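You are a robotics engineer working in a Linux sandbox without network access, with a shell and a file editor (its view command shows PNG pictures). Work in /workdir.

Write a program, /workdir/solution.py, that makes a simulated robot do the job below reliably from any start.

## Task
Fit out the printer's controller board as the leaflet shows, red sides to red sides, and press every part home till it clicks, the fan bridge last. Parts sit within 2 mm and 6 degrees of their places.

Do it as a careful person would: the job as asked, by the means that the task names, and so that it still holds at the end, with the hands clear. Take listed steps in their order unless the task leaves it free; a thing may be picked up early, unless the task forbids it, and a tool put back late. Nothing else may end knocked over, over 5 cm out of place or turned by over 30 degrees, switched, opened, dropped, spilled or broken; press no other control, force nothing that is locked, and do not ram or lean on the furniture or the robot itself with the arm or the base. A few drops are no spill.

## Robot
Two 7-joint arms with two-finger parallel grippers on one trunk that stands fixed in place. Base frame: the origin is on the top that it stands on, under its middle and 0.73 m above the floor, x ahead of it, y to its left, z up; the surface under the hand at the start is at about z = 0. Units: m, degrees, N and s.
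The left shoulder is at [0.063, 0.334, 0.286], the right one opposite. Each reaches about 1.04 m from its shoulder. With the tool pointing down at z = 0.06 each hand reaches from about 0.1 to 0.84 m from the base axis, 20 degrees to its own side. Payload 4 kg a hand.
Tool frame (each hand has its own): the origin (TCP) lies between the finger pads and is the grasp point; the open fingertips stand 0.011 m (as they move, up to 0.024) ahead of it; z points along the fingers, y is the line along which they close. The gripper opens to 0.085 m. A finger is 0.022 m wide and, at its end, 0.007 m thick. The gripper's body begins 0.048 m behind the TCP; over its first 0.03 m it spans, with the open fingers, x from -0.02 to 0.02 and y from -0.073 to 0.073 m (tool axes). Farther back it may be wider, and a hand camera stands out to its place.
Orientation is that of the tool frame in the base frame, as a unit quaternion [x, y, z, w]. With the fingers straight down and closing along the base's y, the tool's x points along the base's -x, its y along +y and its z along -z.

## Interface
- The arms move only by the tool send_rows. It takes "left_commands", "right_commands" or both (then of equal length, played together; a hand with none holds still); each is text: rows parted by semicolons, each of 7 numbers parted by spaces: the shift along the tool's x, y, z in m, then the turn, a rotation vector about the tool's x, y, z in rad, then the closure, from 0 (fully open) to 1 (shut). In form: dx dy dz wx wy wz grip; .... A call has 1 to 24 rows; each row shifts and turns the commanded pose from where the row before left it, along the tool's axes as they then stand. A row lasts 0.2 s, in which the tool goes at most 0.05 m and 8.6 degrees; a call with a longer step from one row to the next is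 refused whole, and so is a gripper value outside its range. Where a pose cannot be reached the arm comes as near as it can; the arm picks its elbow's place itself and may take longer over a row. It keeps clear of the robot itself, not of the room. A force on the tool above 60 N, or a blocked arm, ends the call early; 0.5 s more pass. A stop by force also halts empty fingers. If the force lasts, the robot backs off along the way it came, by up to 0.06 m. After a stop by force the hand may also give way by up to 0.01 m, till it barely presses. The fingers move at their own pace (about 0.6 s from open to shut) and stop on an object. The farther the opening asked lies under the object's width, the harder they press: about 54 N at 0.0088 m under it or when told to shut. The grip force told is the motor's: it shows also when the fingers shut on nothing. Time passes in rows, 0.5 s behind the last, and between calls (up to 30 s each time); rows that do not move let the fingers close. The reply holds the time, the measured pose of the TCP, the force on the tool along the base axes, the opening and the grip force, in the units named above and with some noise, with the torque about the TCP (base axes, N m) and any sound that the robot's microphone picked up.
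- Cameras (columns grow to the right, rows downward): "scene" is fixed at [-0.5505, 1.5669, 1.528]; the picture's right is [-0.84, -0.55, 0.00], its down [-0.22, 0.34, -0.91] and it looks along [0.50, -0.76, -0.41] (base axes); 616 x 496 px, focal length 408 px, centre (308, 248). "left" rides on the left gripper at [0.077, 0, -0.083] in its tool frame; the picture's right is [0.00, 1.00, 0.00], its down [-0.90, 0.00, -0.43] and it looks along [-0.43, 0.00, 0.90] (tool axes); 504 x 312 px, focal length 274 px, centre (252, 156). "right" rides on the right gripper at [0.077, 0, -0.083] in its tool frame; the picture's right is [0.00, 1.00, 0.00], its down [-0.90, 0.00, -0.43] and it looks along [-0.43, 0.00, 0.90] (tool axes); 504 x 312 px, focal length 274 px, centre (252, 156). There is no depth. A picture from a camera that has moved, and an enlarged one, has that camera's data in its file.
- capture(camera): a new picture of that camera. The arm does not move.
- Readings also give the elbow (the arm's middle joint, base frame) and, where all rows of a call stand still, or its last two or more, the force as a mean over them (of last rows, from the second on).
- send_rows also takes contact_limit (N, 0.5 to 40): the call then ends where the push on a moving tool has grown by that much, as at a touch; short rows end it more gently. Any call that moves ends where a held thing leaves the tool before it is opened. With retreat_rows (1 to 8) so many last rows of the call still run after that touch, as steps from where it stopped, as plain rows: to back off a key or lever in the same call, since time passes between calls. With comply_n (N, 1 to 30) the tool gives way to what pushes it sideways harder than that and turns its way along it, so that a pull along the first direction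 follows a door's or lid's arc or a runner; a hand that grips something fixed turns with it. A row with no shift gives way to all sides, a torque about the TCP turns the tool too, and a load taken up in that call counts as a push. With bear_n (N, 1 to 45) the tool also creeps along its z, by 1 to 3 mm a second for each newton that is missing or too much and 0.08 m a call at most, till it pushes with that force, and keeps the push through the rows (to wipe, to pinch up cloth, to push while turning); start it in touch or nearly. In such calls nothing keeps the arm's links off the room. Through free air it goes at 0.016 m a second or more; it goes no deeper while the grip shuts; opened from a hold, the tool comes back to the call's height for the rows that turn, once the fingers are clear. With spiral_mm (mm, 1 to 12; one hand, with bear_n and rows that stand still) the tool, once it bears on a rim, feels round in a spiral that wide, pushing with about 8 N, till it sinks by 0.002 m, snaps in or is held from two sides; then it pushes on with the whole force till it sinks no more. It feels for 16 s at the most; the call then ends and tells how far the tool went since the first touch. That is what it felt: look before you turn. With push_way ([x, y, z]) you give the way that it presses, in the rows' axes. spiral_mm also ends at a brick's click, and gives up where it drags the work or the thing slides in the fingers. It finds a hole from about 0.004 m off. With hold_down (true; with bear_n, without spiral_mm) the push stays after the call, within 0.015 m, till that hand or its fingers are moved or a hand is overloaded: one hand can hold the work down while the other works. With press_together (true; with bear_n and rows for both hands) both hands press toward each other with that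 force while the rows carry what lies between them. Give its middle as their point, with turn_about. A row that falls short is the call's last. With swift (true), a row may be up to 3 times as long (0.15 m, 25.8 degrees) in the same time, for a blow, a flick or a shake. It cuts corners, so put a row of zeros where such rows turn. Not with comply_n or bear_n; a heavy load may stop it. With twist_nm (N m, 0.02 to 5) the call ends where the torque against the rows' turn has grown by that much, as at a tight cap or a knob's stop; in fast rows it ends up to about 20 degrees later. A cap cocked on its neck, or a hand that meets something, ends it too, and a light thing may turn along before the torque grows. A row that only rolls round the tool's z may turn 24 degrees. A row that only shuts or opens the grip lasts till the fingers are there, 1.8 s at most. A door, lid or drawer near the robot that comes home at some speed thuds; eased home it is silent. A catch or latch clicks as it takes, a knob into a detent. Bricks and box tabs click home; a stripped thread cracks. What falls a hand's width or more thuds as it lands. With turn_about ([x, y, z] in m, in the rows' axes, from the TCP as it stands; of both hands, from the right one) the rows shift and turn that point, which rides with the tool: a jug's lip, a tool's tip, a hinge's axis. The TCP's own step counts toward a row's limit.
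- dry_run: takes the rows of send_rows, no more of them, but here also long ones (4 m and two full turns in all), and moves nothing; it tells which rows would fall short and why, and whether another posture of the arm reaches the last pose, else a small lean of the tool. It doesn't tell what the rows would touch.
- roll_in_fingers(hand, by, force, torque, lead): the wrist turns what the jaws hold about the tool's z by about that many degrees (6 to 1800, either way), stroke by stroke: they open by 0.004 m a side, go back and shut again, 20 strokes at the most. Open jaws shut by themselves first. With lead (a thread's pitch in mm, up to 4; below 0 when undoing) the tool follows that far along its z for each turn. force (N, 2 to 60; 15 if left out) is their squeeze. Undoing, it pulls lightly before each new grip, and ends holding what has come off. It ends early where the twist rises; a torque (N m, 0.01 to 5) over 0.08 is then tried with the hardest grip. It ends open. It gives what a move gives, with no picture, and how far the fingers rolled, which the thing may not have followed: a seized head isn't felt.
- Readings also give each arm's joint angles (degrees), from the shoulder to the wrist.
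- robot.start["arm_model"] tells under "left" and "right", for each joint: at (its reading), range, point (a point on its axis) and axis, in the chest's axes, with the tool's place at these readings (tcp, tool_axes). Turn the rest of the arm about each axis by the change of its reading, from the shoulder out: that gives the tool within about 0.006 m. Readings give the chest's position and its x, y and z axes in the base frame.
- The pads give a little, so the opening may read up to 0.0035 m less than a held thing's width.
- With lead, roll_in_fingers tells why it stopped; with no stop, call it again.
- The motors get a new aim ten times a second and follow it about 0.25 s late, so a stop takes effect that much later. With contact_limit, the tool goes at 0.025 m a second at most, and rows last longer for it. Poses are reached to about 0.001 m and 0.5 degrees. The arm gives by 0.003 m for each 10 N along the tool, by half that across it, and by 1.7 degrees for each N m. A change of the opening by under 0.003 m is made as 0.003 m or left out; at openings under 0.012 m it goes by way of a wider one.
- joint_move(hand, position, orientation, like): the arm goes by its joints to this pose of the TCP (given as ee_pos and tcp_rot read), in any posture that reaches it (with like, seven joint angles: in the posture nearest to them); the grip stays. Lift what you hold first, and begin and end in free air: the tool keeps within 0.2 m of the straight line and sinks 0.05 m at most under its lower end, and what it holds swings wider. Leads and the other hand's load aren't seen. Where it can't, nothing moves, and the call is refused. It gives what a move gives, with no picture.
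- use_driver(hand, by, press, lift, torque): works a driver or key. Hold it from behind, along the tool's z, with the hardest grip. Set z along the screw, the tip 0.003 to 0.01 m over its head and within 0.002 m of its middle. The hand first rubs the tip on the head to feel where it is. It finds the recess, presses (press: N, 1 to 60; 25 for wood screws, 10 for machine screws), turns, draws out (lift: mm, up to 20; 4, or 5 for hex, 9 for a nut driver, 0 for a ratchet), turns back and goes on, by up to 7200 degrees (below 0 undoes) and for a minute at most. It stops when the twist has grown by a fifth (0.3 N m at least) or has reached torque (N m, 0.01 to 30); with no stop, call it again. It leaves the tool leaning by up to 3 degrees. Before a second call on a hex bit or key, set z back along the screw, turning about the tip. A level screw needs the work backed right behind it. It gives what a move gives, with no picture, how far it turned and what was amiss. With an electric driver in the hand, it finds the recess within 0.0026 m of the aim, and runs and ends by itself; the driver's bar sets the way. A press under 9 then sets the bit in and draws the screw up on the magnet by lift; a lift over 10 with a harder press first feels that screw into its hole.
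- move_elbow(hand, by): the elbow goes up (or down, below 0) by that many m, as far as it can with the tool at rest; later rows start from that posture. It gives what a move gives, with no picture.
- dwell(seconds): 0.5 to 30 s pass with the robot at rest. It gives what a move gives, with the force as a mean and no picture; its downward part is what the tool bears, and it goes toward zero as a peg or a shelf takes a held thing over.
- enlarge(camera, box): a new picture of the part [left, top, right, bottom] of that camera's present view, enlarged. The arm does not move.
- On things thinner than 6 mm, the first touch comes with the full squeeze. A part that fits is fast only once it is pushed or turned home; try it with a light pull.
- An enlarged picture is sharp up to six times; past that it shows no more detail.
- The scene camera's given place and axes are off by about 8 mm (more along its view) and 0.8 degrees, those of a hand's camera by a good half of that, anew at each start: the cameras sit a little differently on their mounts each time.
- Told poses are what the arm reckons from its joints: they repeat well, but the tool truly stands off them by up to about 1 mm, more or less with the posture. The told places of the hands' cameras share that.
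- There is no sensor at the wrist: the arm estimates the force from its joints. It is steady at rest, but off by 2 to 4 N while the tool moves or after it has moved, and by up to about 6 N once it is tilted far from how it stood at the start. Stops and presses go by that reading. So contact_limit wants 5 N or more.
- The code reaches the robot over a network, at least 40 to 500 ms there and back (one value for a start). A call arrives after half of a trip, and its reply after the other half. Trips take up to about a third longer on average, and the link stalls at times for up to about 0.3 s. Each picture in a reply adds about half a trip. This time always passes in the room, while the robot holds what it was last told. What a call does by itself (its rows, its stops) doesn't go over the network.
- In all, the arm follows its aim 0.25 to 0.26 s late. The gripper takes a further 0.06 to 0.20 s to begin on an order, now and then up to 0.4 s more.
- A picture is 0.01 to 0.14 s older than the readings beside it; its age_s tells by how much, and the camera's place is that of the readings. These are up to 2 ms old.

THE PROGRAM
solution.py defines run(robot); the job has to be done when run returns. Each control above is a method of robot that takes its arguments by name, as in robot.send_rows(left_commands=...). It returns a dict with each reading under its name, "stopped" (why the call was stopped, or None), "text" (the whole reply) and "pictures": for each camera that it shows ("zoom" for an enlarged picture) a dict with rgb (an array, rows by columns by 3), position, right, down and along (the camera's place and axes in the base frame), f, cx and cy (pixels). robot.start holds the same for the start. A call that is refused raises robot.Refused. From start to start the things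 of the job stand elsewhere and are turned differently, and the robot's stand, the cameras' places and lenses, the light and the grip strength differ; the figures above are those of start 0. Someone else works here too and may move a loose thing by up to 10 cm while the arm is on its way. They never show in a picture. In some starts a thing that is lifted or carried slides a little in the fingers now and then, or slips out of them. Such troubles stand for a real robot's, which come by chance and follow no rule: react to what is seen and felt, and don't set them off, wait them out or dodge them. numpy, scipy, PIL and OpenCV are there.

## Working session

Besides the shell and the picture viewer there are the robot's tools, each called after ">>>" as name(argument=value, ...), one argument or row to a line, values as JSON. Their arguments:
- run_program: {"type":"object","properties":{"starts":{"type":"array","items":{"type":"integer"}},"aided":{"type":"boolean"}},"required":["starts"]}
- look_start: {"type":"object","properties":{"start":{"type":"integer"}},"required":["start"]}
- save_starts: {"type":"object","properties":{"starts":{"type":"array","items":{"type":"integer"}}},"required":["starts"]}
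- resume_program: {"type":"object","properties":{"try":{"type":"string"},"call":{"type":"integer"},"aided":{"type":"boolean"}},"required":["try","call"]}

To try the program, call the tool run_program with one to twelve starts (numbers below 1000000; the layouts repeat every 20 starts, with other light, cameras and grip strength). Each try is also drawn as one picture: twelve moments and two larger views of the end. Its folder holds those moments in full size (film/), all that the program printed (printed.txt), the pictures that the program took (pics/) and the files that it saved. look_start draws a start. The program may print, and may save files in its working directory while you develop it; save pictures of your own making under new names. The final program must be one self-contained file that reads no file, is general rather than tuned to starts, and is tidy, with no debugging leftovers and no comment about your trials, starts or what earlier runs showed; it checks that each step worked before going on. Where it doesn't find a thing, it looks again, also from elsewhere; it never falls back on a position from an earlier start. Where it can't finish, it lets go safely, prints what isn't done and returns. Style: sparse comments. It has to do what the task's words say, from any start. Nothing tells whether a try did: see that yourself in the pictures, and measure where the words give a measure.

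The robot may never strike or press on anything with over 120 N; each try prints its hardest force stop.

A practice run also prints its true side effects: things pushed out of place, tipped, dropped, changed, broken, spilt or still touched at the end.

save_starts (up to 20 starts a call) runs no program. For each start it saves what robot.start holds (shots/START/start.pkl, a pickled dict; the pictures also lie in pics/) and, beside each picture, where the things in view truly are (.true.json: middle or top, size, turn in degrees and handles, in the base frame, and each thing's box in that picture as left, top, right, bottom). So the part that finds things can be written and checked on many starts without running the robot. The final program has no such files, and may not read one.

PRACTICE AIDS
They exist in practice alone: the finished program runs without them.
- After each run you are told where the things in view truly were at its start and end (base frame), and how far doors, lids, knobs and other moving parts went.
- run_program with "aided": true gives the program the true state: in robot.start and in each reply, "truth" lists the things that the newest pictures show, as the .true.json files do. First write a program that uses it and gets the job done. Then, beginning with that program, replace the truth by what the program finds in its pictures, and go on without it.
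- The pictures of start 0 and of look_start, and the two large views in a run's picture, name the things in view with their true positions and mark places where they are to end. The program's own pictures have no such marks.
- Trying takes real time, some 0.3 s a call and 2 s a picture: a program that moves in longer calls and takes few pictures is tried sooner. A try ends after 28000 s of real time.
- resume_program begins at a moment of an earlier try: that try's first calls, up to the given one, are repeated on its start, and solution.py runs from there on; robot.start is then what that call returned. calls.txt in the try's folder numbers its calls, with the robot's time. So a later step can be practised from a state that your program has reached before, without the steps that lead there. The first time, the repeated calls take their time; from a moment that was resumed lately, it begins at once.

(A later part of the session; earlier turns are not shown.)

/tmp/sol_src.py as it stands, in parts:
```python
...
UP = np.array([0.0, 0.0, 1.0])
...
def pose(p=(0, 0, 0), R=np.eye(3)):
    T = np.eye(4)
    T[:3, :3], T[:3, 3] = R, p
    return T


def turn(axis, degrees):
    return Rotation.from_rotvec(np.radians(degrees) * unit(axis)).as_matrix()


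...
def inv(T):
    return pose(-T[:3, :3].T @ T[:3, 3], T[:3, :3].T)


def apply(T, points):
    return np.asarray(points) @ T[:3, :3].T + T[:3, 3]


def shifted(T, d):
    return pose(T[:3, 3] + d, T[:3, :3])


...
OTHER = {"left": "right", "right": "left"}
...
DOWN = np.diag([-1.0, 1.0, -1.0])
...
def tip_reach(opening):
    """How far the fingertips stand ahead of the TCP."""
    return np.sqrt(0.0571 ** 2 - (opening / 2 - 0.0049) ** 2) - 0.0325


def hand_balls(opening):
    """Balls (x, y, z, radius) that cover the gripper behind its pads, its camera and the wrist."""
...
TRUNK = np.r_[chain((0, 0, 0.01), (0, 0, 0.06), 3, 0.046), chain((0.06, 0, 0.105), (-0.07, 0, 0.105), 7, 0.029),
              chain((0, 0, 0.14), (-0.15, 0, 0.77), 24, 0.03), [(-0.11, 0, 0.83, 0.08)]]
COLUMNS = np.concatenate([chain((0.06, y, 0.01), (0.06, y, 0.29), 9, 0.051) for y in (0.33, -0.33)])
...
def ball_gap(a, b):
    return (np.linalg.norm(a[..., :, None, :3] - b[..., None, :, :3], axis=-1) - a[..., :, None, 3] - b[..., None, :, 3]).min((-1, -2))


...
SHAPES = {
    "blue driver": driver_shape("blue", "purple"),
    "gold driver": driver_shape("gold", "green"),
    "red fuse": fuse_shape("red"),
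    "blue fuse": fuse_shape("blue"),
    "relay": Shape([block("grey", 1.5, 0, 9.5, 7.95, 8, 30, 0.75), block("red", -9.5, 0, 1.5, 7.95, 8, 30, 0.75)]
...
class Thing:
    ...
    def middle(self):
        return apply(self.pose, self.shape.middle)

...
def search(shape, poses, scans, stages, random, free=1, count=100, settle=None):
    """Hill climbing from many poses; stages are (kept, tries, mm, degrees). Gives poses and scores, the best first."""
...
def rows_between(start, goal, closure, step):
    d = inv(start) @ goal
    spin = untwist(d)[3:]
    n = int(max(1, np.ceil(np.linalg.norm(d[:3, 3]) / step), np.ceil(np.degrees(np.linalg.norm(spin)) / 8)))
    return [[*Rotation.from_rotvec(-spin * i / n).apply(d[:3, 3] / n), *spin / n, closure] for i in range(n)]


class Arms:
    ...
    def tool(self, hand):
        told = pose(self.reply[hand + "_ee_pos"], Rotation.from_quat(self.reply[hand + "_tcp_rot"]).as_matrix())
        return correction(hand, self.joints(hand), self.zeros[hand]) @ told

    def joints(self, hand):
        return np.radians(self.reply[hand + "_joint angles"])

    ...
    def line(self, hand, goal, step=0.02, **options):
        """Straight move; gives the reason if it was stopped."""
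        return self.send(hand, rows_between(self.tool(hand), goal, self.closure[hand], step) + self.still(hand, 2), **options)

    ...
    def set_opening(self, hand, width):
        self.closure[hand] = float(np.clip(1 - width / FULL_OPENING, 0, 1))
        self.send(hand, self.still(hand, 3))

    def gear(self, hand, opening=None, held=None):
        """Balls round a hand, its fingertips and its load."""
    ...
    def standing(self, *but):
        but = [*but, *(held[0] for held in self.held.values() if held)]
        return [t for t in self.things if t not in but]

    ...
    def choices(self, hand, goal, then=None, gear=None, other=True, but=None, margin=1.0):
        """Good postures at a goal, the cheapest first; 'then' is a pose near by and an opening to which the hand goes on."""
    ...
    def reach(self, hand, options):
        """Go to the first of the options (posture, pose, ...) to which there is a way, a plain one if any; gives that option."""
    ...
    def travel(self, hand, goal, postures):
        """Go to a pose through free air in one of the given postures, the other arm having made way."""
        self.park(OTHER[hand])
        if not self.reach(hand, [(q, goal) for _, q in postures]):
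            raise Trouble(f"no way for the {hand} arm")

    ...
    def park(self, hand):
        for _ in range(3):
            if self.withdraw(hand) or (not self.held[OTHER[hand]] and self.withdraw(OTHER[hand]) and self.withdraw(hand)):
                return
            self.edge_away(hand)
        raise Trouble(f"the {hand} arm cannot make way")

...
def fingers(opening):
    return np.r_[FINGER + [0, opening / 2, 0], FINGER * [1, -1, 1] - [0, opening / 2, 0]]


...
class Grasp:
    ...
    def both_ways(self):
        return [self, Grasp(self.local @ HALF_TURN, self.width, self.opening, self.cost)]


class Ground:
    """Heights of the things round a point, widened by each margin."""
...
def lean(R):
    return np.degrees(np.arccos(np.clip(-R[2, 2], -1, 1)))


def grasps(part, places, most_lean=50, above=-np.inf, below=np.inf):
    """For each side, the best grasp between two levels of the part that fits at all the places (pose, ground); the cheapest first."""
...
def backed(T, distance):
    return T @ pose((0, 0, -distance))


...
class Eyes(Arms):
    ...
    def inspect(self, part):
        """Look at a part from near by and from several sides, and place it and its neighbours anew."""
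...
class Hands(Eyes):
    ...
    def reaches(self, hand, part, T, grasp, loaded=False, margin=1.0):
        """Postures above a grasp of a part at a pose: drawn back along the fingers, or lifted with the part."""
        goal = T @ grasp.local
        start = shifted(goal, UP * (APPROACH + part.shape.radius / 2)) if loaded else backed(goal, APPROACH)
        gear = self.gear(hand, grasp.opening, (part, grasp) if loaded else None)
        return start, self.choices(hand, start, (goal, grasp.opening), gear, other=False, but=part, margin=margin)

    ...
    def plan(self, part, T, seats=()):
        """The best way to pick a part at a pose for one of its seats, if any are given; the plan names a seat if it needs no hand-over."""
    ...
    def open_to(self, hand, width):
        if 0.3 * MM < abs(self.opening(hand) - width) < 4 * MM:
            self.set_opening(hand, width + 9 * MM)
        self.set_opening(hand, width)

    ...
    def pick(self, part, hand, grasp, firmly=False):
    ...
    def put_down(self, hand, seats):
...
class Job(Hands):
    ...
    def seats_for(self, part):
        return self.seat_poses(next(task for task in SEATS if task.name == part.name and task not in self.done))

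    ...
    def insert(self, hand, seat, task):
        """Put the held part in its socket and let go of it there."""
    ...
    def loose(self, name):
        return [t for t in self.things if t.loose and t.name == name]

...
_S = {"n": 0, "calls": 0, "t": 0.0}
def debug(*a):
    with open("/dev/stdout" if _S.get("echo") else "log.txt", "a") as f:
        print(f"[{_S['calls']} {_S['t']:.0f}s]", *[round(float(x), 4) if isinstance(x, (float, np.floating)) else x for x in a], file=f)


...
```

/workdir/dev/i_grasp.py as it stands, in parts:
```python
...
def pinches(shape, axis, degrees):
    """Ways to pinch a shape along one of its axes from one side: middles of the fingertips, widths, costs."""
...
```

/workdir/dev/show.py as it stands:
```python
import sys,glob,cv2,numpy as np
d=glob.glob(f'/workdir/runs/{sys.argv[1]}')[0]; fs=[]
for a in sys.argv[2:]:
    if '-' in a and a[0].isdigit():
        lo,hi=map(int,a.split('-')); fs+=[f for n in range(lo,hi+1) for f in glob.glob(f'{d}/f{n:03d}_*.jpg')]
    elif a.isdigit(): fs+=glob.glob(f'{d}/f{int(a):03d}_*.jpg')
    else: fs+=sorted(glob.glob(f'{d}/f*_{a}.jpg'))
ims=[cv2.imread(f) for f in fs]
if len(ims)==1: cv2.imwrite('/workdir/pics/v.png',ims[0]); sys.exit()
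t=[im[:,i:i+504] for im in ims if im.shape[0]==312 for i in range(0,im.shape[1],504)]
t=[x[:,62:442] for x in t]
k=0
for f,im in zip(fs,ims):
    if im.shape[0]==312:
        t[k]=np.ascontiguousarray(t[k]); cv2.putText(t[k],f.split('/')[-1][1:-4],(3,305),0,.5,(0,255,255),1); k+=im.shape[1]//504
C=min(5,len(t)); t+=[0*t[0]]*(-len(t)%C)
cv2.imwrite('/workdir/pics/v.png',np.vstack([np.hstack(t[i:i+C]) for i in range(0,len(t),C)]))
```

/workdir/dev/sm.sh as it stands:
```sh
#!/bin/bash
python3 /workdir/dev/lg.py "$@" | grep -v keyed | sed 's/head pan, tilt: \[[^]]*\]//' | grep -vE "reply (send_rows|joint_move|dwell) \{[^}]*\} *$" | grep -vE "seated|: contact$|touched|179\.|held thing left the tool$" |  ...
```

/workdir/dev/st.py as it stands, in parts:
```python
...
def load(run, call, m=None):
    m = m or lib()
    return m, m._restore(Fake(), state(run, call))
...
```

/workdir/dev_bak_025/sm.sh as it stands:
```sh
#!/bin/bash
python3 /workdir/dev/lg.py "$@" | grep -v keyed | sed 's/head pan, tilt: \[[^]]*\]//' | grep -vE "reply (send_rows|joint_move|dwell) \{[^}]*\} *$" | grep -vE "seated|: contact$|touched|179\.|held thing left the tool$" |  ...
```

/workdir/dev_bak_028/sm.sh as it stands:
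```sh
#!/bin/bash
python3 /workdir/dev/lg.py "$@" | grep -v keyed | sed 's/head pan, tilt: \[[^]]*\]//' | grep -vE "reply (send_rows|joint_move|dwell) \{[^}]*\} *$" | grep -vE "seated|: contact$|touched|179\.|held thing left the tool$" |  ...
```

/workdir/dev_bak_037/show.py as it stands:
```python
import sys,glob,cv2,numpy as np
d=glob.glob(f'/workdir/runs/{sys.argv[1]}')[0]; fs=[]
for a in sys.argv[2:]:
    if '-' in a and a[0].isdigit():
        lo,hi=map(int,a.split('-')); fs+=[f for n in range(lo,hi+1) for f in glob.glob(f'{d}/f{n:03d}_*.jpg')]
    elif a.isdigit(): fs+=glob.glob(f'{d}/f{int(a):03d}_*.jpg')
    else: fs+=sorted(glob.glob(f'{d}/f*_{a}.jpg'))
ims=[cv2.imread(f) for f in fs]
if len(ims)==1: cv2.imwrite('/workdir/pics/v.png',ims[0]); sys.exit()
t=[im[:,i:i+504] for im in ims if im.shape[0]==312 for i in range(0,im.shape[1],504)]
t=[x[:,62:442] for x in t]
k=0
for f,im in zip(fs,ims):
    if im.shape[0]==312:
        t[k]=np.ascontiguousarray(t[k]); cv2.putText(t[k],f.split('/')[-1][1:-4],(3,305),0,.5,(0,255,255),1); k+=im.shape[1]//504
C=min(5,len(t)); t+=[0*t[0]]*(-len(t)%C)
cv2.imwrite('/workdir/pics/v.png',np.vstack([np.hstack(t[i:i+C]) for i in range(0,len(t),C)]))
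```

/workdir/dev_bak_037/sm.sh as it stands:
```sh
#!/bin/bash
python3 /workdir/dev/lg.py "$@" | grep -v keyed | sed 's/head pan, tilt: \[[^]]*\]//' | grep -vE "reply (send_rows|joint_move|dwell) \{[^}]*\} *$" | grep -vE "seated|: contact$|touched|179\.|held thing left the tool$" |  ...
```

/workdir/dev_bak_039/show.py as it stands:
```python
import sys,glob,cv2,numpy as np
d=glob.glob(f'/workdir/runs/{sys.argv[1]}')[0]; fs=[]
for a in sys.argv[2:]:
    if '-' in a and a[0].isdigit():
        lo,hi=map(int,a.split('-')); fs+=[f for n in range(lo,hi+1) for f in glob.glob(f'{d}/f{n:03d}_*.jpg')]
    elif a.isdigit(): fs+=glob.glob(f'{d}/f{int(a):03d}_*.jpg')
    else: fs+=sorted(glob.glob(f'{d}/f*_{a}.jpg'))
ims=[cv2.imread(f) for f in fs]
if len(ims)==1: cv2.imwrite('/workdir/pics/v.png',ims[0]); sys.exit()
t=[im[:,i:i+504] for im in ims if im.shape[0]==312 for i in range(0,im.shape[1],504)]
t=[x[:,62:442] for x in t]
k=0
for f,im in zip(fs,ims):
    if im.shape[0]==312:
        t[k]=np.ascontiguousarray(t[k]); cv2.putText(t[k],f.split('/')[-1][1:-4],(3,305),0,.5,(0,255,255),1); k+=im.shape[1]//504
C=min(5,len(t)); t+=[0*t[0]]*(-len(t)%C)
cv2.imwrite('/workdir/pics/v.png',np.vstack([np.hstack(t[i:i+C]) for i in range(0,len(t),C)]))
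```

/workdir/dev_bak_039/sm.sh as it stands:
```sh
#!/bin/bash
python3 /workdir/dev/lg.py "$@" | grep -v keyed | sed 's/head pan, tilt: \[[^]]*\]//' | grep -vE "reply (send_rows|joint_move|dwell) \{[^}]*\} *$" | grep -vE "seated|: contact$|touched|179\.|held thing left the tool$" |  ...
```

View /workdir/pics/v.png

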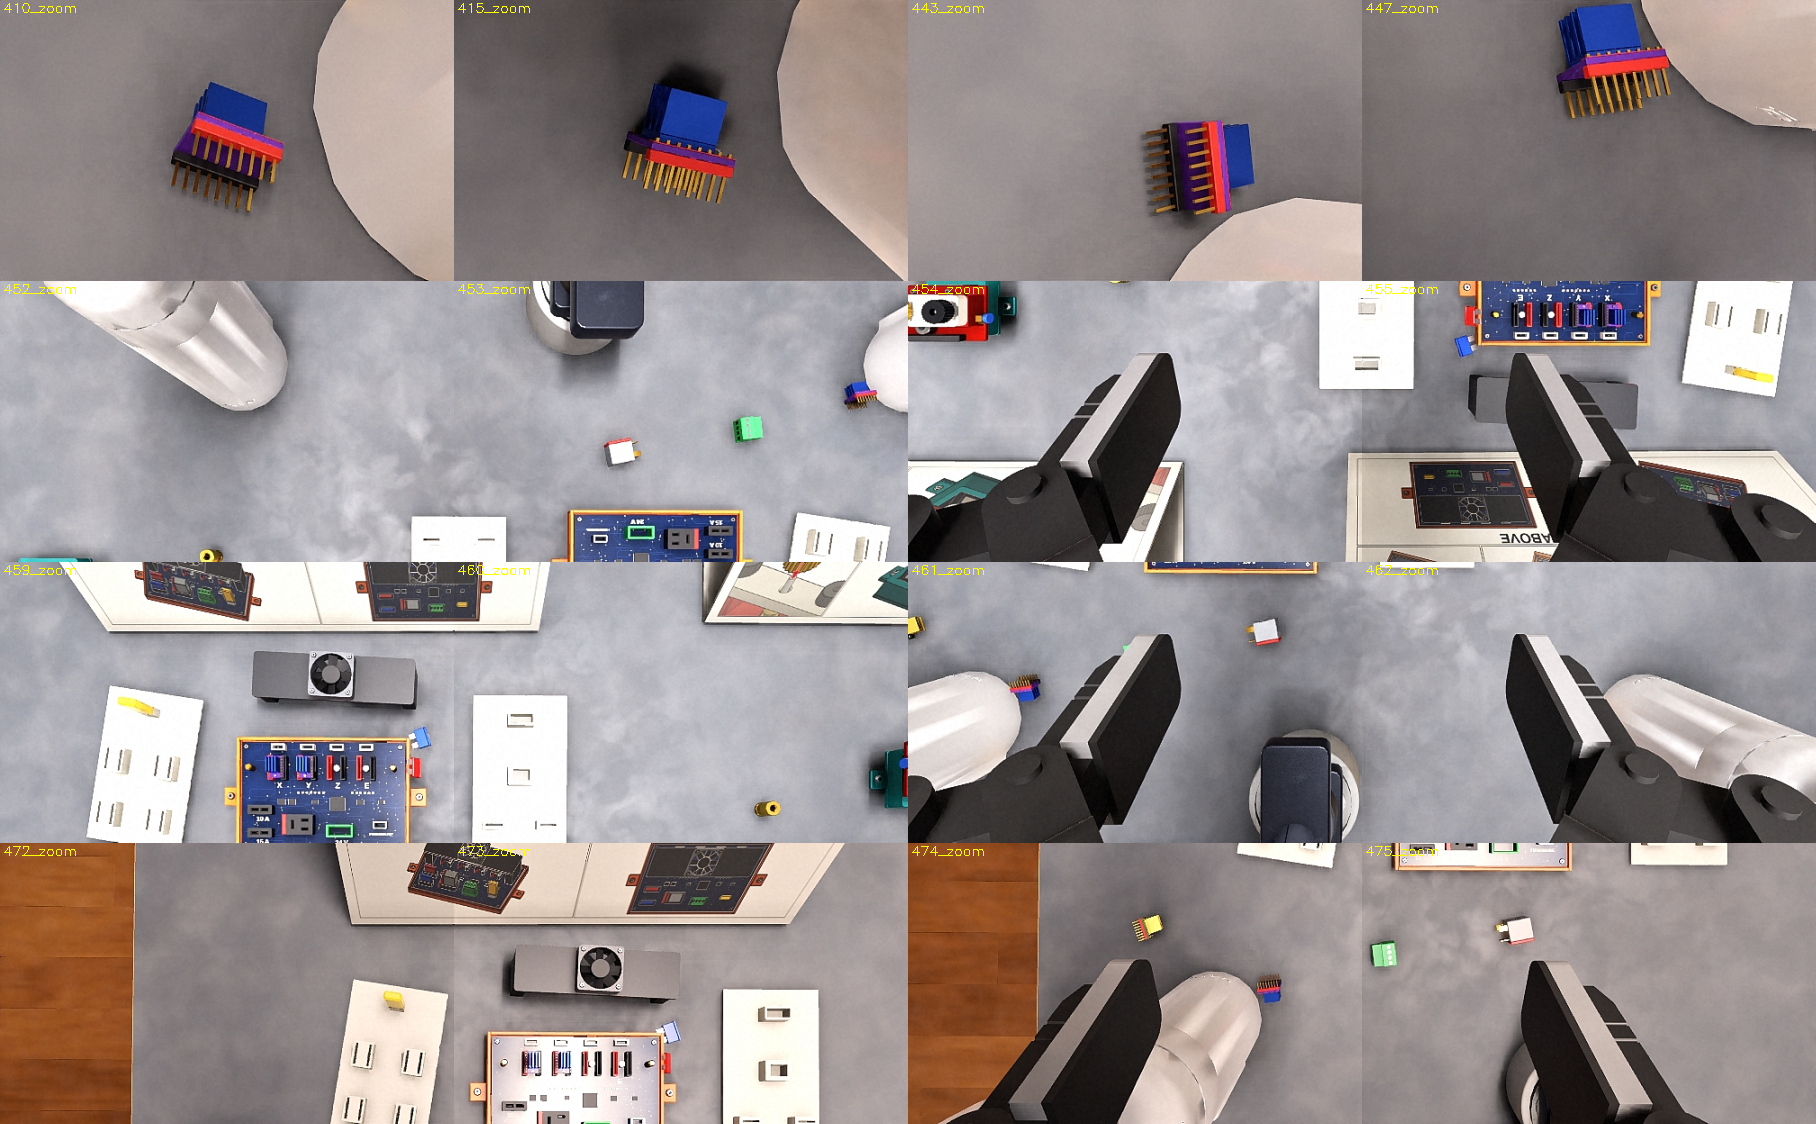

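```bash
cd /workdir; cp solution.py /workdir/dev/final_041.py.txt; ls -d runs/*_start4 runs/*_start24 runs/*_start44 runs/*_start124 2>/dev/null; grep -l " drag" runs/03*/log.txt; grep -h " drag" runs/03[2-9]*/log.txt | cut -c1-200 | head -40; W=200 dev/sm.sh 037_start124 | head -70
```

```text
runs/009_start4
runs/010_start4
runs/011_start4
runs/012_start4
runs/013_start4
runs/014_start4
runs/015_start4
runs/016_start4
runs/017_start4
runs/019_start4
runs/028_start24
runs/037_start124
runs/032_start39/log.txt
runs/033_start46/log.txt
runs/034_start42/log.txt
runs/034_start48/log.txt
runs/035_start48/log.txt
runs/036_start109/log.txt
runs/037_start121/log.txt
runs/037_start124/log.txt
[474 950s] drag red fuse right [ 0.268 -0.094  0.043] 0.1619 [-0.015  0.005  0.   ]
[1611 3708s] drag blue fuse left [0.233 0.103 0.041] 54.8991 [-0.04  0.    0.  ]
[864 1543s] drag blue driver left [ 0.217 -0.311  0.036] 54.8637 [-0.007  0.039  0.   ]
[5808 10427s] drag blue driver right [ 0.221 -0.311  0.035] 54.8637 [0.007 0.039 0.   ]
[1718 3306s] drag blue fuse left [ 0.455 -0.01   0.029] 54.9057 [-0.007 -0.039  0.   ]
[1836 3593s] drag blue fuse left [ 0.466 -0.013  0.026] 54.9057 [-0.007 -0.039  0.   ]
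[1947 3877s] drag blue fuse left [ 0.462 -0.011  0.029] 54.9057 [ 0.007 -0.039  0.   ]
[2064 4185s] drag blue fuse left [ 0.473 -0.014  0.026] 54.9057 [-0.02  -0.035  0.   ]
[2182 4486s] drag blue fuse left [ 0.475 -0.014  0.026] 54.9057 [-0.02  -0.035  0.   ]
[3257 6833s] drag blue fuse left [ 0.47  -0.011  0.028] 54.9057 [ 0.003 -0.016  0.   ]
[3288 6930s] drag blue fuse left [ 0.481 -0.013  0.026] 54.9057 [-0.021 -0.018  0.   ]
[3513 7306s] drag blue fuse right [ 0.484 -0.013  0.028] 54.9057 [-0.02  -0.035  0.   ]
[3614 7566s] drag blue fuse left [ 0.476 -0.011  0.026] 54.9057 [-0.007 -0.039  0.   ]
[4028 8208s] drag blue fuse left [ 0.49  -0.009  0.031] 29.9057 [-0.02  -0.035  0.   ]
[4126 8496s] drag blue fuse left [ 0.491 -0.009  0.031] 29.9057 [-0.02  -0.035  0.   ]
[2056 3937s] drag relay right [0.102 0.084 0.028] 0.112 [0.   0.04 0.  ]
[2080 4011s] drag plug right [0.288 0.079 0.043] 0.112 [-0.035  0.02   0.   ]
[2108 4095s] drag stick left [0.263 0.414 0.051] 29.9057 [-0.035  0.02   0.   ]
[435 786s] drag blue driver left [ 0.372 -0.363  0.034] 29.9402 [0.   0.08 0.  ]
[2031 4004s] drag red fuse right [0.26  0.041 0.044] 30.0983 [-0.    -0.004  0.   ]
[2052 4063s] drag red fuse right [0.277 0.042 0.043] 30.0983 [-0.014  0.     0.   ]
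[2073 4128s] drag red fuse right [0.252 0.042 0.043] 30.0983 [ 0.009 -0.005  0.   ]
[2094 4198s] drag red fuse left [0.28  0.046 0.043] 30.0983 [-0.012 -0.003  0.   ]
[2120 4280s] drag red fuse left [0.28  0.058 0.04 ] 55.0982 [-0.014  0.     0.   ]
[2151 4362s] drag red fuse right [0.262 0.04  0.041] 0.1494 [0.003 0.005 0.   ]
[2174 4420s] drag red fuse right [0.265 0.046 0.042] 0.1494 [-0.002 -0.008  0.   ]
[2195 4474s] drag red fuse right [0.263 0.04  0.042] 0.1494 [-0.   -0.04  0.  ]
[7410 15206s] drag blue fuse left [ 0.242 -0.032  0.044] 30.0983 [0.015 0.026 0.   ]
[302 550s] drag blue driver right [0.072 0.247 0.041] 29.8916 [ 0.02  -0.035  0.   ]
[421 813s] drag blue driver right [0.069 0.248 0.039] 29.8916 [ 0.028 -0.028  0.   ]
[539 1072s] drag blue driver left [0.097 0.247 0.023] 54.8916 [-0.039 -0.01   0.   ]
[645 1291s] drag blue driver right [0.062 0.246 0.027] 29.8916 [-0.04  0.    0.  ]
[672 1392s] drag blue driver left [0.017 0.25  0.031] 54.8916 [-0.039 -0.01   0.   ]
[682 1446s] drag blue driver right [0.009 0.273 0.037] 29.8916 [-0.   -0.04  0.  ]
71 bridge 0.6677 [0.367 0.061 0.022] 0.6554
123 #1 survey bridge[367,60,21] plug[124,167,7] stick[340,243,28] blue f[317,-17,2] relay[147,44,8] blue d[316,379,7] blue d[24,144,7] gold d[149,389,8] blue d[72,259,7] red fu[288,-12,12]
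130 plan blue driver [0.316 0.379 0.008] 5.0 left 0.0203 0.0293 13.6944 True
217 plan blue driver [0.024 0.144 0.007] 5.0 right 0.0203 0.0293 13.4272 True
302 drag blue driver right [0.072 0.247 0.041] 29.8916 [ 0.02 -0.035 0. ]
329 #19 inspect blue driver 0.0 change [-10.7 9.9 7.7 46.7 -76.0 112.4]
329 TROUBLE the blue driver is not where it was
359 bridge 0.6638 [0.367 0.061 0.022] 0.6533
412 #20 survey bridge[367,60,21] plug[124,166,7] blue f[317,-17,3] stick[340,242,27] relay[147,44,8] gold d[148,389,7] blue d[62,267,8] red fu[288,-12,12]
421 drag blue driver right [0.069 0.248 0.039] 29.8916 [ 0.028 -0.028 0. ]
451 #22 inspect blue driver 0.0 change [ -9.6 2.4 7.2 44.1 31.3 -54.4]
451 TROUBLE the blue driver is not where it was
481 bridge 0.6731 [0.367 0.061 0.022] 0.6564
530 #23 survey bridge[367,60,21] plug[124,167,7] blue f[317,-17,3] stick[340,242,28] relay[147,44,8] gold d[149,389,7] blue d[63,257,9] red fu[288,-12,10]
539 drag blue driver left [0.097 0.247 0.023] 54.8916 [-0.039 -0.01 0. ]
557 #25 inspect blue driver 0.4 change [ 1.6 0.0 -9.3 0.7 44.0 2.7 ]
557 TROUBLE the blue driver is not where it was
584 bridge 0.6688 [0.367 0.061 0.022] 0.6465
636 #26 survey bridge[367,60,21] plug[124,166,7] blue f[317,-17,2] stick[341,243,27] relay[147,44,8] gold d[148,389,7] blue d[36,257,9] red fu[288,-12,12]
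645 drag blue driver right [0.062 0.246 0.027] 29.8916 [-0.04 0. 0. ]
672 #28 inspect blue driver 0.7 change [ 3.1 0.1 -4.0 -0.0 8.2 1.0 ]
672 drag blue driver left [0.017 0.25 0.031] 54.8916 [-0.039 -0.01 0. ]
673 TROUBLE no way for the left arm
682 drag blue driver right [0.009 0.273 0.037] 29.8916 [-0. -0.04 0. ]
713 #30 inspect blue driver 0.7 change [-6.8 1.6 -5.8 0.1 11.6 2.2 ]
713 plan blue driver [0.006 0.215 0.009] 4.5 right 0.0151 0.0241 4.9249 True
808 aside gold driver [0.148 0.39 0.007] 4.1613 left 0.0203 0.0293 46.7757
827 lay gold driver left [0.363 0.352 0.011]
839 #41 inspect gold driver 0.3 change [ 22.4 1.3 27.3 104.0 11.7 -132.4]
839 TROUBLE the gold driver is not where it was
865 bridge 0.6636 [0.367 0.061 0.022] 0.6383
904 #42 survey bridge[367,60,21] plug[124,167,7] blue f[317,-17,2] stick[341,243,26] relay[147,44,8] gold d[351,344,6] red fu[288,-13,11]
911 plan gold driver [0.351 0.344 0.007] 5.0 left 0.0203 0.0293 13.2862 True
997 #51 inspect red fuse 0.7 change [ 0.1 -2.0 0.7 -4.4 -0.4 -0.0]
997 plan red fuse [ 0.288 -0.012 0.01 ] 11.7 right 0.0182 0.0218 34.3705 True
1103 aside blue fuse [ 0.317 -0.017 0.002] 8.0762 right 0.0189 0.0225 41.5775
1123 lay blue fuse right [ 0.324 -0.237 0.003]
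1137 #62 inspect blue fuse 0.8 change [ -0.0 -0.2 -0.0 2.4 17.8 178.8]
1137 plan blue fuse [ 0.325 -0.237 0.002] 8.1 left 0.0182 0.0272 3.2138 True
1226 plan relay [0.147 0.044 0.008] 3.6 right 0.022 0.031 0.1777 True
1321 plan plug [0.124 0.167 0.007] 3.6 right 0.021 0.03 0.4446 True
1411 #87 inspect stick 0.6 change [ 2.3 1.4 -3.3 -0.0 0.7 -173.3]
1411 plan stick [0.34 0.245 0.023] 0.3 left 0.0074 0.0164 0.216 False
1424 #89 held stick 0.7 change [11.6 0.1 -7.0 0.3 -8.0 -0.0]
1434 #90 held stick 0.5 change [-0.9 -0.0 0.9 0.5 0.1 0.5]
1440 #91 held stick 0.5 change [ 0.1 -0.1 0.1 -0.0 0.0 0.2]
1457 #92 held stick 0.5 change [-0.3 -0.0 0.3 0.0 0.1 0.0]
1457 no click [-0.445 0.645 -3.751 0.015 -0.224 -0.016]
1497 #94 inspect stick 0.3 change [ 0.0 1.2 36.0 172.0 1.9 0.7]
1497 TROUBLE the stick is not where it was
1527 bridge 0.6665 [0.367 0.061 0.022] 0.6433
1540 #95 survey bridge[367,60,21] stick[199,-35,4]
1546 plan stick [ 0.199 -0.035 0.004] 8.3 right 0.0159 0.0195 2.4604 True
1556 TROUBLE something is in the way of the right hand
1586 bridge 0.6708 [0.367 0.061 0.022] 0.6577
1599 #98 survey bridge[367,60,21] stick[199,-35,4]
1605 aside stick [ 0.199 -0.035 0.004] 0.5224 right 0.0159 0.0249 2.5409
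1621 lay stick right [ 0.139 -0.046 0.004]
1635 #102 inspect stick 0.7 change [ 0.1 1.3 0.7 -0.3 0.2 -4.7]
1635 plan stick [ 0.138 -0.046 0.003] 4.1 right 0.0159 0.0249 4.8351 True
1730 plan bridge [0.367 0.06 0.021] 0.3 right 0.04 0.049 0.1895 False
1760 #114 held bridge 0.6 change [-0.1 0.0 -0.0 0.0 0.0 -0.0]
```

```bash
cd /workdir/dev; cat > /tmp/t1.py <<'E'
import sys; sys.path.insert(0,'/workdir/dev')
import st,numpy as np
m,job=st.load('037_start124',302); m._S['echo']=True
sh=m.SHAPES['blue driver']
for d in range(0,360,15):
    t,w,c=m.pinches(sh,2,d); print(d,len(t), (c.min().round(1), w[c.argmin()].round(4), t[c.argmin()].round(4)) if len(t) else '')
p=min(job.loose('blue driver'),key=lambda t:abs(t.middle[1]-.259)); print(p.pose)
pl=job.plan(p,p.pose); print(pl)
E
python3 /tmp/t1.py; grep -n "sturdy\|area" i_grasp.py
```

```text
0 189 (np.float64(14.1), np.float64(0.022), array([0.007, 0.001, 0.011]))
15 130 (np.float64(14.1), np.float64(0.022), array([0.009, 0.002, 0.011]))
30 88 (np.float64(14.7), np.float64(0.022), array([0.009, 0.006, 0.011]))
45 67 (np.float64(14.8), np.float64(0.022), array([0.007, 0.009, 0.011]))
60 75 (np.float64(14.1), np.float64(0.022), array([0.006, 0.01 , 0.011]))
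75 99 (np.float64(14.1), np.float64(0.022), array([0.003, 0.011, 0.011]))
90 112 (np.float64(14.1), np.float64(0.022), array([0.001, 0.01 , 0.011]))
105 77 (np.float64(14.1), np.float64(0.022), array([-0.002,  0.011,  0.011]))
120 43 (np.float64(14.1), np.float64(0.022), array([-0.006,  0.01 ,  0.011]))
135 47 (np.float64(14.9), np.float64(0.022), array([-0.009,  0.007,  0.011]))
150 67 (np.float64(14.9), np.float64(0.022), array([-0.01 ,  0.005,  0.011]))
165 109 (np.float64(14.1), np.float64(0.022), array([-0.009,  0.003,  0.011]))
180 189 (np.float64(14.1), np.float64(0.022), array([-0.007,  0.001,  0.011]))
195 122 (np.float64(14.1), np.float64(0.022), array([-0.009, -0.003,  0.011]))
210 72 (np.float64(14.7), np.float64(0.022), array([-0.01 , -0.005,  0.011]))
225 47 (np.float64(14.8), np.float64(0.022), array([-0.009, -0.007,  0.011]))
240 43 (np.float64(14.1), np.float64(0.022), array([-0.006, -0.01 ,  0.011]))
255 77 (np.float64(14.1), np.float64(0.022), array([-0.003, -0.011,  0.011]))
270 112 (np.float64(14.1), np.float64(0.022), array([ 0.001, -0.01 ,  0.011]))
285 99 (np.float64(14.1), np.float64(0.022), array([ 0.004, -0.01 ,  0.011]))
300 75 (np.float64(14.1), np.float64(0.022), array([ 0.006, -0.01 ,  0.011]))
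315 67 (np.float64(14.9), np.float64(0.022), array([ 0.007, -0.009,  0.011]))
330 84 (np.float64(14.9), np.float64(0.022), array([ 0.009, -0.006,  0.011]))
345 118 (np.float64(14.1), np.float64(0.022), array([ 0.009, -0.002,  0.011]))
[[ 0.219 -0.285 -0.933  0.083]
 [-0.068 -0.959  0.276  0.256]
 [-0.973  0.003 -0.229  0.01 ]
 [ 0.     0.     0.     1.   ]]
Plan(cost=inf, hand=None, grasp=None, seat=None)
87:    sturdy = np.where((shape.hi - shape.lo).min(1) > 0.9 * MM, 1, 0.35)
92:    faces, areas, middles, depths = [], [], [], []
96:        touch = (surely & (outer.max(1) > faces[-1][:, None] - 0.6 * MM)) * sturdy[outer.argmax(1)]
97:        areas.append(touch.sum(1) * (cell / MM) ** 2 + 1e-6)
100:    tips, width, area = np.c_[u, (faces[0] - faces[1]) / 2, d] @ R.T, faces[0] + faces[1], np.minimum(*areas)
101:    cost = 40 / area + 0.03 * np.abs(middles[0][:, 0] - u[:, 0]) / MM + 0.3 * np.linalg.norm(middles[0] - middles[1], axis=1) / MM
103:    good = (area > 2.5) & (width < 0.06) & (width > 3.4 * MM)
```

```bash
cd /workdir/dev; cat > /tmp/t2.py <<'E'
import sys; sys.path.insert(0,'/workdir/dev')
import st,numpy as np
m,job=st.load('037_start124',302); m._S['echo']=True
p=min(job.loose('blue driver'),key=lambda t:abs(t.middle[1]-.259))
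T=p.pose
here=T,m.Ground(job.standing(p),p.middle,m.Thing(p.name,p.shape,T))
for ml in (50,70):
  print(ml)
  for g in m.grasps(p,[here],ml):
    G=T@g.local
    print(round(g.cost,1),round(g.width,4),'lean',round(m.lean(G)),G[:3,2],G[:3,1],[[len(job.reaches(h,p,T,x)[1]) for x in g.both_ways()] for h in m.HANDS], 'gap',m.ball_gap(np.c_[m.apply(G,m.hand_balls(g.opening)[:,:3]),m.hand_balls(g.opening)[:,3]],m.COLUMNS).round(4))
E
python3 /tmp/t2.py
```

```text
50
70
```

```bash
cd /workdir/dev; sed -i 's/good = (area > 2.5)/good = (area > 1)/' i_grasp.py; python3 /tmp/t2.py
```

```text
50
30.8 0.022 lean 20 [ 0.285  0.182 -0.941] [-0.933  0.276 -0.229] [[0, 0], [22, 0]] gap 0.0133
34.1 0.022 lean 13 [ 0.219 -0.068 -0.973] [-0.933  0.276 -0.229] [[0, 0], [0, 0]] gap -0.0197
48.7 0.022 lean 32 [ 0.332  0.42  -0.845] [-0.933  0.276 -0.229] [[0, 0], [4, 0]] gap 0.0235
70
30.8 0.022 lean 20 [ 0.285  0.182 -0.941] [-0.933  0.276 -0.229] [[0, 0], [22, 0]] gap 0.0133
34.1 0.022 lean 13 [ 0.219 -0.068 -0.973] [-0.933  0.276 -0.229] [[0, 0], [0, 0]] gap -0.0197
48.7 0.022 lean 32 [ 0.332  0.42  -0.845] [-0.933  0.276 -0.229] [[0, 0], [4, 0]] gap 0.0235
```

```bash
cd /workdir/dev; cat > /tmp/pr1.txt <<'E'


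def probe(job):
    p = min(job.loose('blue driver'), key=lambda t: abs(t.middle[1] - .259))
    job.inspect(p)
    plan = job.plan(p, p.pose)
    debug("plan", plan.cost, plan.hand)
    job.pick(p, plan.hand, plan.grasp)
    job.put_down(plan.hand, job.seats_for(p))
    job.inspect(p)
    debug("end", p.middle)
E
python3 st.py 037_start124 302 /tmp/pr1.txt; sed -n 298,306p ../runs/037_start124/calls.txt
```

```text
298 535.2 s dwell
299 535.2 s enlarge
300 548.5 s joint_move
301 549.7 s dwell
302 549.7 s enlarge
303 581.5 s send_rows
304 586.6 s joint_move
305 588.5 s joint_move
306 590.5 s joint_move
```

>>> resume_program(
  try="037_start124",
  call=302,
)

```text
start 124: the program crashed; ended at 607 s after 24 calls; force stops 0; side effects: none; picture: runs/042_start124/film.png
truly, at the start (base frame, m): blue motor driver middle [0.072, 0.259, 0.007], turned -17.0 degrees; blue motor driver middle [0.024, 0.144, 0.007], turned 110.0 degrees; blue motor driver middle [0.316, 0.38, 0.007], turned 137.0 degrees; red fuse middle [0.288, -0.012, 0.009], turned 0.0 degrees; blue fuse middle [0.317, -0.017, 0.002], turned 19.0 degrees; grey relay middle [0.147, 0.044, 0.008], turned 11.0 degrees; green terminal plug middle [0.124, 0.168, 0.007], turned 7.0 degrees; memory stick middle [0.341, 0.243, 0.028], turned -99.0 degrees; fan bridge middle [0.367, 0.06, 0.022], turned -93.0 degrees; controller leaflet middle [0.518, 0.078, 0.133], turned -90.0 degrees; fuse holder middle [0.285, -0.115, 0.008], turned -90.0 degrees; driver holder middle [0.286, 0.251, 0.008], turned -99.0 degrees; gearbox leaflet middle [0.731, 0.095, 0.133], turned 90.0 degrees
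truly, at the end (base frame, m): blue motor driver middle [0.072, 0.259, 0.007], turned -17.0 degrees; blue motor driver middle [0.286, 0.117, 0.025], turned -90.0 degrees; gold motor driver middle [0.149, 0.39, 0.007], turned 110.0 degrees; grey relay middle [0.147, 0.044, 0.008], turned 11.0 degrees; green terminal plug middle [0.124, 0.168, 0.007], turned 7.0 degrees; memory stick middle [0.341, 0.243, 0.028], turned -99.0 degrees; fan bridge middle [0.367, 0.06, 0.022], turned -93.0 degrees; driver holder middle [0.286, 0.251, 0.008], turned -99.0 degrees; fuse holder middle [0.285, -0.115, 0.008], turned -90.0 degrees
^^^^^^^^^^^^^^^^^^^^^^^^^^^^^^^^^^^^^^^^^^^^^^^^^^^^^^^^^^^^^^^^^^^^^^^^^^^^^^^^^^^^^^^^^^^^^^^^^^^^^^^^^^^^^^^^^^^^^^^^^^^^^^^^^^^^^^^^^^^^^^^^^^^^^^^^^^^^^^^^^^^^^^^^^^^^^^^^^^^^^^^^^^^^^^^^^^^^^^^^^^^^^^^^^^^^^^^^^^^^^^^^^^^^^^^^^^^^^^^^^^^^^^^^^^^^^^^^^^^^^^^^^^^^^^^^^^^^^^^^^^^^^^^^^^^^^^^^^^^^^^^^^^^^^^^^^^^^^^^^^^^^^^^^^^^^^^^^^^^^^^^^^^^^^^^^^^^^^^^^^^^^^^^^^^^^^^^^^^^^^^^^^^^^^^^^^^^^^^^^^^^^^^^^^^^^^^^^^^^^^^^^^^^^^^^^^^^^^^^^^^^^^^^^^^^^^^^^^^^^^^^^^^^^^^^^^^^^^^^^^^^^^^^^^^^^^^^^^^^^^^^^^^^^^^^^^^^^^^^^^^^^^^^^^^^^^^^^^^^^^^^^^^^^^^^^^^^^^^^^^^^^^^^^^^^^^^^^^^^^^^^^^^^^^^^^^^^^^^^^^^^^^^^^^^^^^^^^^^^^^^^^^^^^^^^^^^^^^^^^^^^^^^^^^^^^^^^^^^^^^^^^^^^^^^^^^^^^^^^^^^^^^^^^^^^^^^^^^^^^^^^^^^^^^^^^^^^^^^^^^^^^^^^^^^^^^^^^^^^^^^^^^^^^^^^^^^^^^^^^^^^^^^^^^^^^^^^^^^^^^^^^^^^^^^^^^^^^^^^^^^^^^^^^^^^^^^^^^^^^^^^^^^^^^^^^^^^^^^^^^^^^^^^^^^^^^^^^^^^^^^^^^^^^^^^^^^^^^^^^^^^^^^^^^^^^^^^^^^^^^^^^^^^^^^^^^^^^^^^^^^^^^^^^^^^^^^^^^^^^^^^^^^^^^^^^^^^^^^^^^^^^^^^^^^^^^^^^^^^^^^^^^^^^^^^^^^^^^^^^^^^^^^^^^^^^^^^^^^^^^^^^^^^^^^^^^^^^^^^^^^^^^^^^^^^^^^^^^^^^^^^^^^^^^^^^^^^^^^^^^^^^^^^^^^^^^^^^^^^^^^^^^^^^^^^^^^^^^^^^^^^^^^^^^^^^^^^^^^^^^^^^^^^^^^^^^^^^^^^^^^^^^^^^^^^^^^^^^^^^^^^^^^^^^^^^^^^^^^^^^^^^^^^^^^^^^^^^^^^^^^^^^^^^^^^^^^^^^^^^^^^^^^^^^^^^^^^^^^^^^^^^^^^^^^^^^^^^^^^^^^^^^^^^^^^^^^^^^^^^^^^^^^^^^^^^^^^^^^^^^^^^^^^^^^^^^^^^^^^^^^^^^^^^^^^^^^^^^^^^^^^^^^^^^^^^^^^^^^^^^^^^^^^^^^^^^^^^^^^^^^^^^^^^^^^^^^^^^^^^^^^^^^^^^^^^^^^^^^^^^^^^^^^^^^^^^^^^^^^^^^^^^^^^^^^^^^^^^^^^^^^^^^^^^^^^^^^^^^^^^^^^^^^^^^^^^^^^^^^^^^^^^^^^^^^^^^^^^^^^^^^^^^^^^^^^^^^^^^^^^^^^^^^^^^^^^^^^^^^^^^^^^^^^^^^^^^^^^^^^^^^^^^^^^^^^^^^^^^^^^^^^^^^^^^^^^^^^^^^^^^^^^^^^^^^^^^^^^^^^^^^^^^^^^^^^^^^^^^^^^^^^^^^^^^^^^^^^^^^^^^^^^^^^^^^^^^^^^^^^^^^^^^^^^^^^^^^^^^^^^^^^^^^^^^^^^^^^^^^^^^^^^^^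^^^^^^^^^^^^^^^^^^^^^^^^^^^^^^^^^^^^^^^^^^^^^^^^^^^^^^^^^^^^^^^^^^^^^^^^^^^^^^^^^^^^^^^^^^^^^^^^^^^^^^^^^^^^^^^^^^^^^^^^^^^^^^^^^^^^^^^^^^^^^^^^^^^^^^^^^^^^^^^^^^^^^^^^^^^^^^^^^^^^^^^^^^^^^^^^^^^^^^^^^^^^^^^^^^^^^^^^^^^^^^^^^^
  File "solution.py", line 2130, in probe
    job.pick(p, plan.hand, plan.grasp)
    ~~~~~~~~^^^^^^^^^^^^^^^^^^^^^^^^^^
  File "solution.py", line 1614, in pick
    self.take_hold(hand, part, grasp, firmly or part.name == "bridge", 5 * MM * flat)
    ~~~~~~~~~~~~~~^^^^^^^^^^^^^^^^^^^^^^^^^^^^^^^^^^^^^^^^^^^^^^^^^^^^^^^^^^^^^^^^^^^
  File "solution.py", line 1563, in take_hold
    raise Trouble(f"something is in the way of the {hand} hand")
<run_path>.Trouble: something is in the way of the right hand
```

```bash
cd /workdir; cut -c1-260 runs/042_start124/log.txt; python3 dev/show.py 042_start124 1-3; grep -n "def take_hold" -A24 dev/k_job.py
```

```text
[303 551s]   reply joint_move {'hand': 'left'} head pan, tilt: [35.6, 68.8]
[308 566s] #1 inspect blue driver 0.78 change [-0.017 -0.143 -0.003  0.006 -0.007  0.01 ]
[308 566s] plan 31.0251 right
[318 590s] #2 pick blue driver 0.86 change [-0.066  0.065 -0.081  0.093 -0.088 -0.088]
[323 601s] touched right False 0.0 18.031
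[324 603s] touched right False 0.0 18.031
[325 605s] touched right False 0.0 18.031
60:    def take_hold(self, hand, part, grasp, firmly, feel=0.0):
61-        """Go the last stretch to a grasp, and by 'feel' farther to find the ground; stop short of what is touched there, and grip."""
62-        goal = part.pose @ grasp.local
63-        self.move(hand, backed(goal, 0.018), 0.005, exact=True, contact_limit=8)
64-        for _ in range(3):
65-            touched = self.line(hand, backed(goal, -feel), 0.003, contact_limit=6)
66-            short = -apply(inv(goal), self.tool(hand)[:3, 3])[2]
67-            debug("touched", hand, bool(touched), feel, short / MM)
68-            if touched or short < 1.2 * MM:
69-                break
70-        if short > 2.5 * MM:
71-            raise Trouble(f"something is in the way of the {hand} hand")
72-        if touched or feel:
73-            self.line(hand, backed(self.tool(hand), (0.4 if feel else 0.8) * MM + (0 if touched else feel + short)))
74-        self.set_opening(hand, 0 if firmly else grasp.width - 3 * MM)
75-        debug("grip", hand, grasp.width, self.opening(hand), self.reply[hand + "_gripper_force"], apply(inv(goal), self.tool(hand)[:3, 3]) * 1000)
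76-        if not self.holds(hand, grasp.width):
77-            self.set_opening(hand, grasp.opening)
78-            raise Trouble(f"the {hand} hand did not get hold of the {part.name}")
79-        grasp.local = grasp.local @ pose(apply(inv(goal), self.tool(hand)[:3, 3]) * [1, 0, 1])
80-
81-    def let_go(self, hand):
82-        grasp, self.held[hand] = self.held[hand][1], None
83-        self.set_opening(hand, max(grasp.opening, grasp.width + 5 * MM))
84-        self.move(hand, backed(self.tool(hand), 0.03), 0.008)
```

View /workdir/pics/v.png

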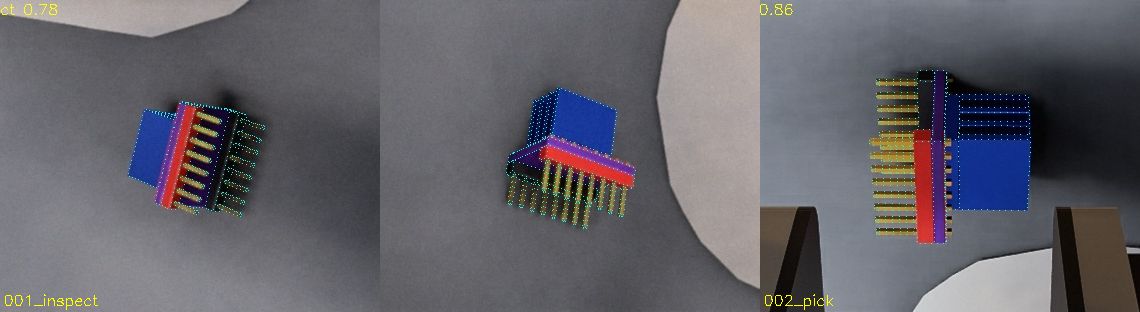

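```bash
cd /workdir/dev; cat > /tmp/pr2.txt <<'E'


def dry(job, hand, goal, step=0.003):
    rows = rows_between(job.tool(hand), goal, job.closure[hand], step)[:24]
    r = job.robot.dry_run(**{hand + "_commands": "; ".join(" ".join(f"{v:.6f}" for v in row) for row in rows)})
    return len(rows), r["text"][:700]


def probe(job):
    p = min(job.loose('blue driver'), key=lambda t: abs(t.middle[1] - .259))
    here = p.pose, Ground(job.standing(p), p.middle, Thing(p.name, p.shape, p.pose))
    hand = "right"
    for g0 in grasps(p, [here]):
        for g in g0.both_ways():
            start, ps = job.reaches(hand, p, p.pose, g)
            if not ps:
                continue
            job.open_to(hand, g.opening)
            job.travel(hand, start, ps)
            G = p.pose @ g.local
            print("lean", lean(G), dry(job, hand, G))
            job.line(hand, backed(G, 0.002), 0.003)
            print(job.reply["text"][:200])
            T = job.tool(hand)
            pts = apply(T, fingers(g.opening) + UP * tip_reach(g.opening))
            print("short", -apply(inv(G), T[:3, 3])[2], "finger to axis", np.linalg.norm(pts[:, :2] - [0.06, 0.33], axis=1).min(), "tcp", np.linalg.norm(T[:2, 3] - [0.06, 0.33]), T[:3, 3])
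            job.line(hand, start)
E
python3 st.py 037_start124 302 /tmp/pr2.txt
```

```text
(no output)
```

>>> resume_program(
  try="037_start124",
  call=302,
)

```text
start 124: the program ran to its end; ended at 591 s after 19 calls; force stops 0; side effects: none; picture: runs/043_start124/film.png
truly, at the start (base frame, m): blue motor driver middle [0.072, 0.259, 0.007], turned -17.0 degrees; blue motor driver middle [0.024, 0.144, 0.007], turned 110.0 degrees; blue motor driver middle [0.316, 0.38, 0.007], turned 137.0 degrees; red fuse middle [0.288, -0.012, 0.009], turned 0.0 degrees; blue fuse middle [0.317, -0.017, 0.002], turned 19.0 degrees; grey relay middle [0.147, 0.044, 0.008], turned 11.0 degrees; green terminal plug middle [0.124, 0.168, 0.007], turned 7.0 degrees; memory stick middle [0.341, 0.243, 0.028], turned -99.0 degrees; fan bridge middle [0.367, 0.06, 0.022], turned -93.0 degrees; controller leaflet middle [0.518, 0.078, 0.133], turned -90.0 degrees; fuse holder middle [0.285, -0.115, 0.008], turned -90.0 degrees; driver holder middle [0.286, 0.251, 0.008], turned -99.0 degrees; gearbox leaflet middle [0.731, 0.095, 0.133], turned 90.0 degrees
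truly, at the end (base frame, m): blue motor driver middle [0.072, 0.259, 0.007], turned -17.0 degrees; gold motor driver middle [0.149, 0.39, 0.007], turned 110.0 degrees; green terminal plug middle [0.124, 0.168, 0.007], turned 7.0 degrees; fan bridge middle [0.367, 0.06, 0.022], turned -93.0 degrees; driver holder middle [0.286, 0.251, 0.008], turned -99.0 degrees; fuse holder middle [0.285, -0.115, 0.008], turned -90.0 degrees
lean 19.776791438845482 (20, "right hand would fall short: row 15, 16, 17, 18, 19, 20 (row 15: the arm would meet the robot's body; short by 0.003 m and 0.0 degrees; no clear posture reaches the last pose from here; it does with the tool turned by [12.0, 7.0, 5.0] degrees about the base axes)")
time_s: 573.1
left_ee_pos: [0.3133, 0.6301, 0.3118]
left_tcp_rot: [0.021, 1.0, 0.0, 0.0]
left_wrist_force: [-0.7, 1.7, -1.6]
left_mean force: [-0.65, 1.68, -1.49]
left_wrist_torque: [-0.13, -0.1, -0.1
short 0.01847335105559754 finger to axis 0.06473717300815958 tcp 0.0841152185992523 [0.058 0.246 0.049]
lean 32.377224644308264 (21, 'every row is in reach')
time_s: 589.6
left_ee_pos: [0.3133, 0.6301, 0.3118]
left_tcp_rot: [0.021, 1.0, 0.0, 0.0]
left_wrist_force: [-0.6, 1.6, -1.5]
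left_mean force: [-0.58, 1.69, -1.44]
left_wrist_torque: [-0.13, -0.07, -0.
short 0.0019811801931581274 finger to axis 0.0627723421502449 tcp 0.08731122493700341 [0.061 0.243 0.032]
```

```bash
cd /workdir/dev; cat > /tmp/pr3.txt <<'E'


def dry(job, hand, rows):
    return job.robot.dry_run(**{hand + "_commands": "; ".join(" ".join(f"{v:.6f}" for v in row) for row in rows)})["text"]


def probe(job):
    import re
    out, rnd, t0 = [], np.random.default_rng(3), _time.time()
    for hand, centre, az, count in (("right", (0.06, 0.33), (-100, -20), 60), ("left", (0.06, 0.33), (-90, 60), 30), ("left", (0, 0), (10, 110), 40)):
        job.park(OTHER[hand])
        n = 0
        for trial in range(3000):
            if n >= count:
                break
            a = rnd.uniform(*az)
            radial = turn(UP, a)[:, 0]
            R = turn(turn(UP, a + rnd.uniform(-90, 90)) @ [0, 1, 0], rnd.uniform(0, 75)) @ DOWN @ turn(UP, rnd.uniform(0, 360))
            opening = (0.0, 0.03, 0.085)[n * 3 // count]
            if abs(job.opening(hand) - opening) > 0.005:
                job.set_opening(hand, opening)
            z = rnd.uniform(0.012, 0.045)
            for r in np.arange(0.04, 0.25, 0.002):
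                T = pose(np.r_[centre, z] + r * radial, R)
                B = job.gear(hand)
                if ball_gap(np.c_[apply(T, B[:, :3]), B[:, 3]], np.r_[TRUNK, COLUMNS]) > 0:
                    break
            S = shifted(T, 0.05 * radial + 0.08 * UP)
            ps = job.choices(hand, S, (shifted(T, 0.012 * radial + 0.05 * UP), opening))
            if not ps or (ps[0][0] > 6 and trial % 20) or not job.reach(hand, [(q, S) for _, q in ps[:2]]):
                continue
            n += 1
            S, c = job.tool(hand), job.closure[hand]
            row = lambda d: [*d @ S[:3, :3], 0, 0, 0, c]
            text = dry(job, hand, [row(-0.08 * UP)] + [row(-0.004 * radial)] * 23)
            k = re.search(r"\(row (\d+): ([^;]*)", text)
            if not k or int(k[1]) == 1:
                debug(hand, centre, text[:200])
                continue
            d = (int(k[1]) - 2) * 0.004
            text = dry(job, hand, [row(-0.08 * UP), row(-d * radial)] + [row(-0.0005 * radial)] * 16)
            k2 = re.search(r"\(row (\d+): ([^;]*)", text)
            d += (int(k2[1]) - 3) * 0.0005 if k2 else 0.002
            out.append((hand, centre, opening, shifted(S, -0.08 * UP - d * radial), radial, job.joints(hand), k[2], text))
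            debug(hand, centre, opening, round(lean(R)), "my gap mm", (0.05 - d) * 1000, k[2], bool(k2), _time.time() - t0)
            _pickle.dump(out, open("guard.pkl", "wb"))
E
python3 st.py 037_start124 302 /tmp/pr3.txt
```

```text
(no output)
```

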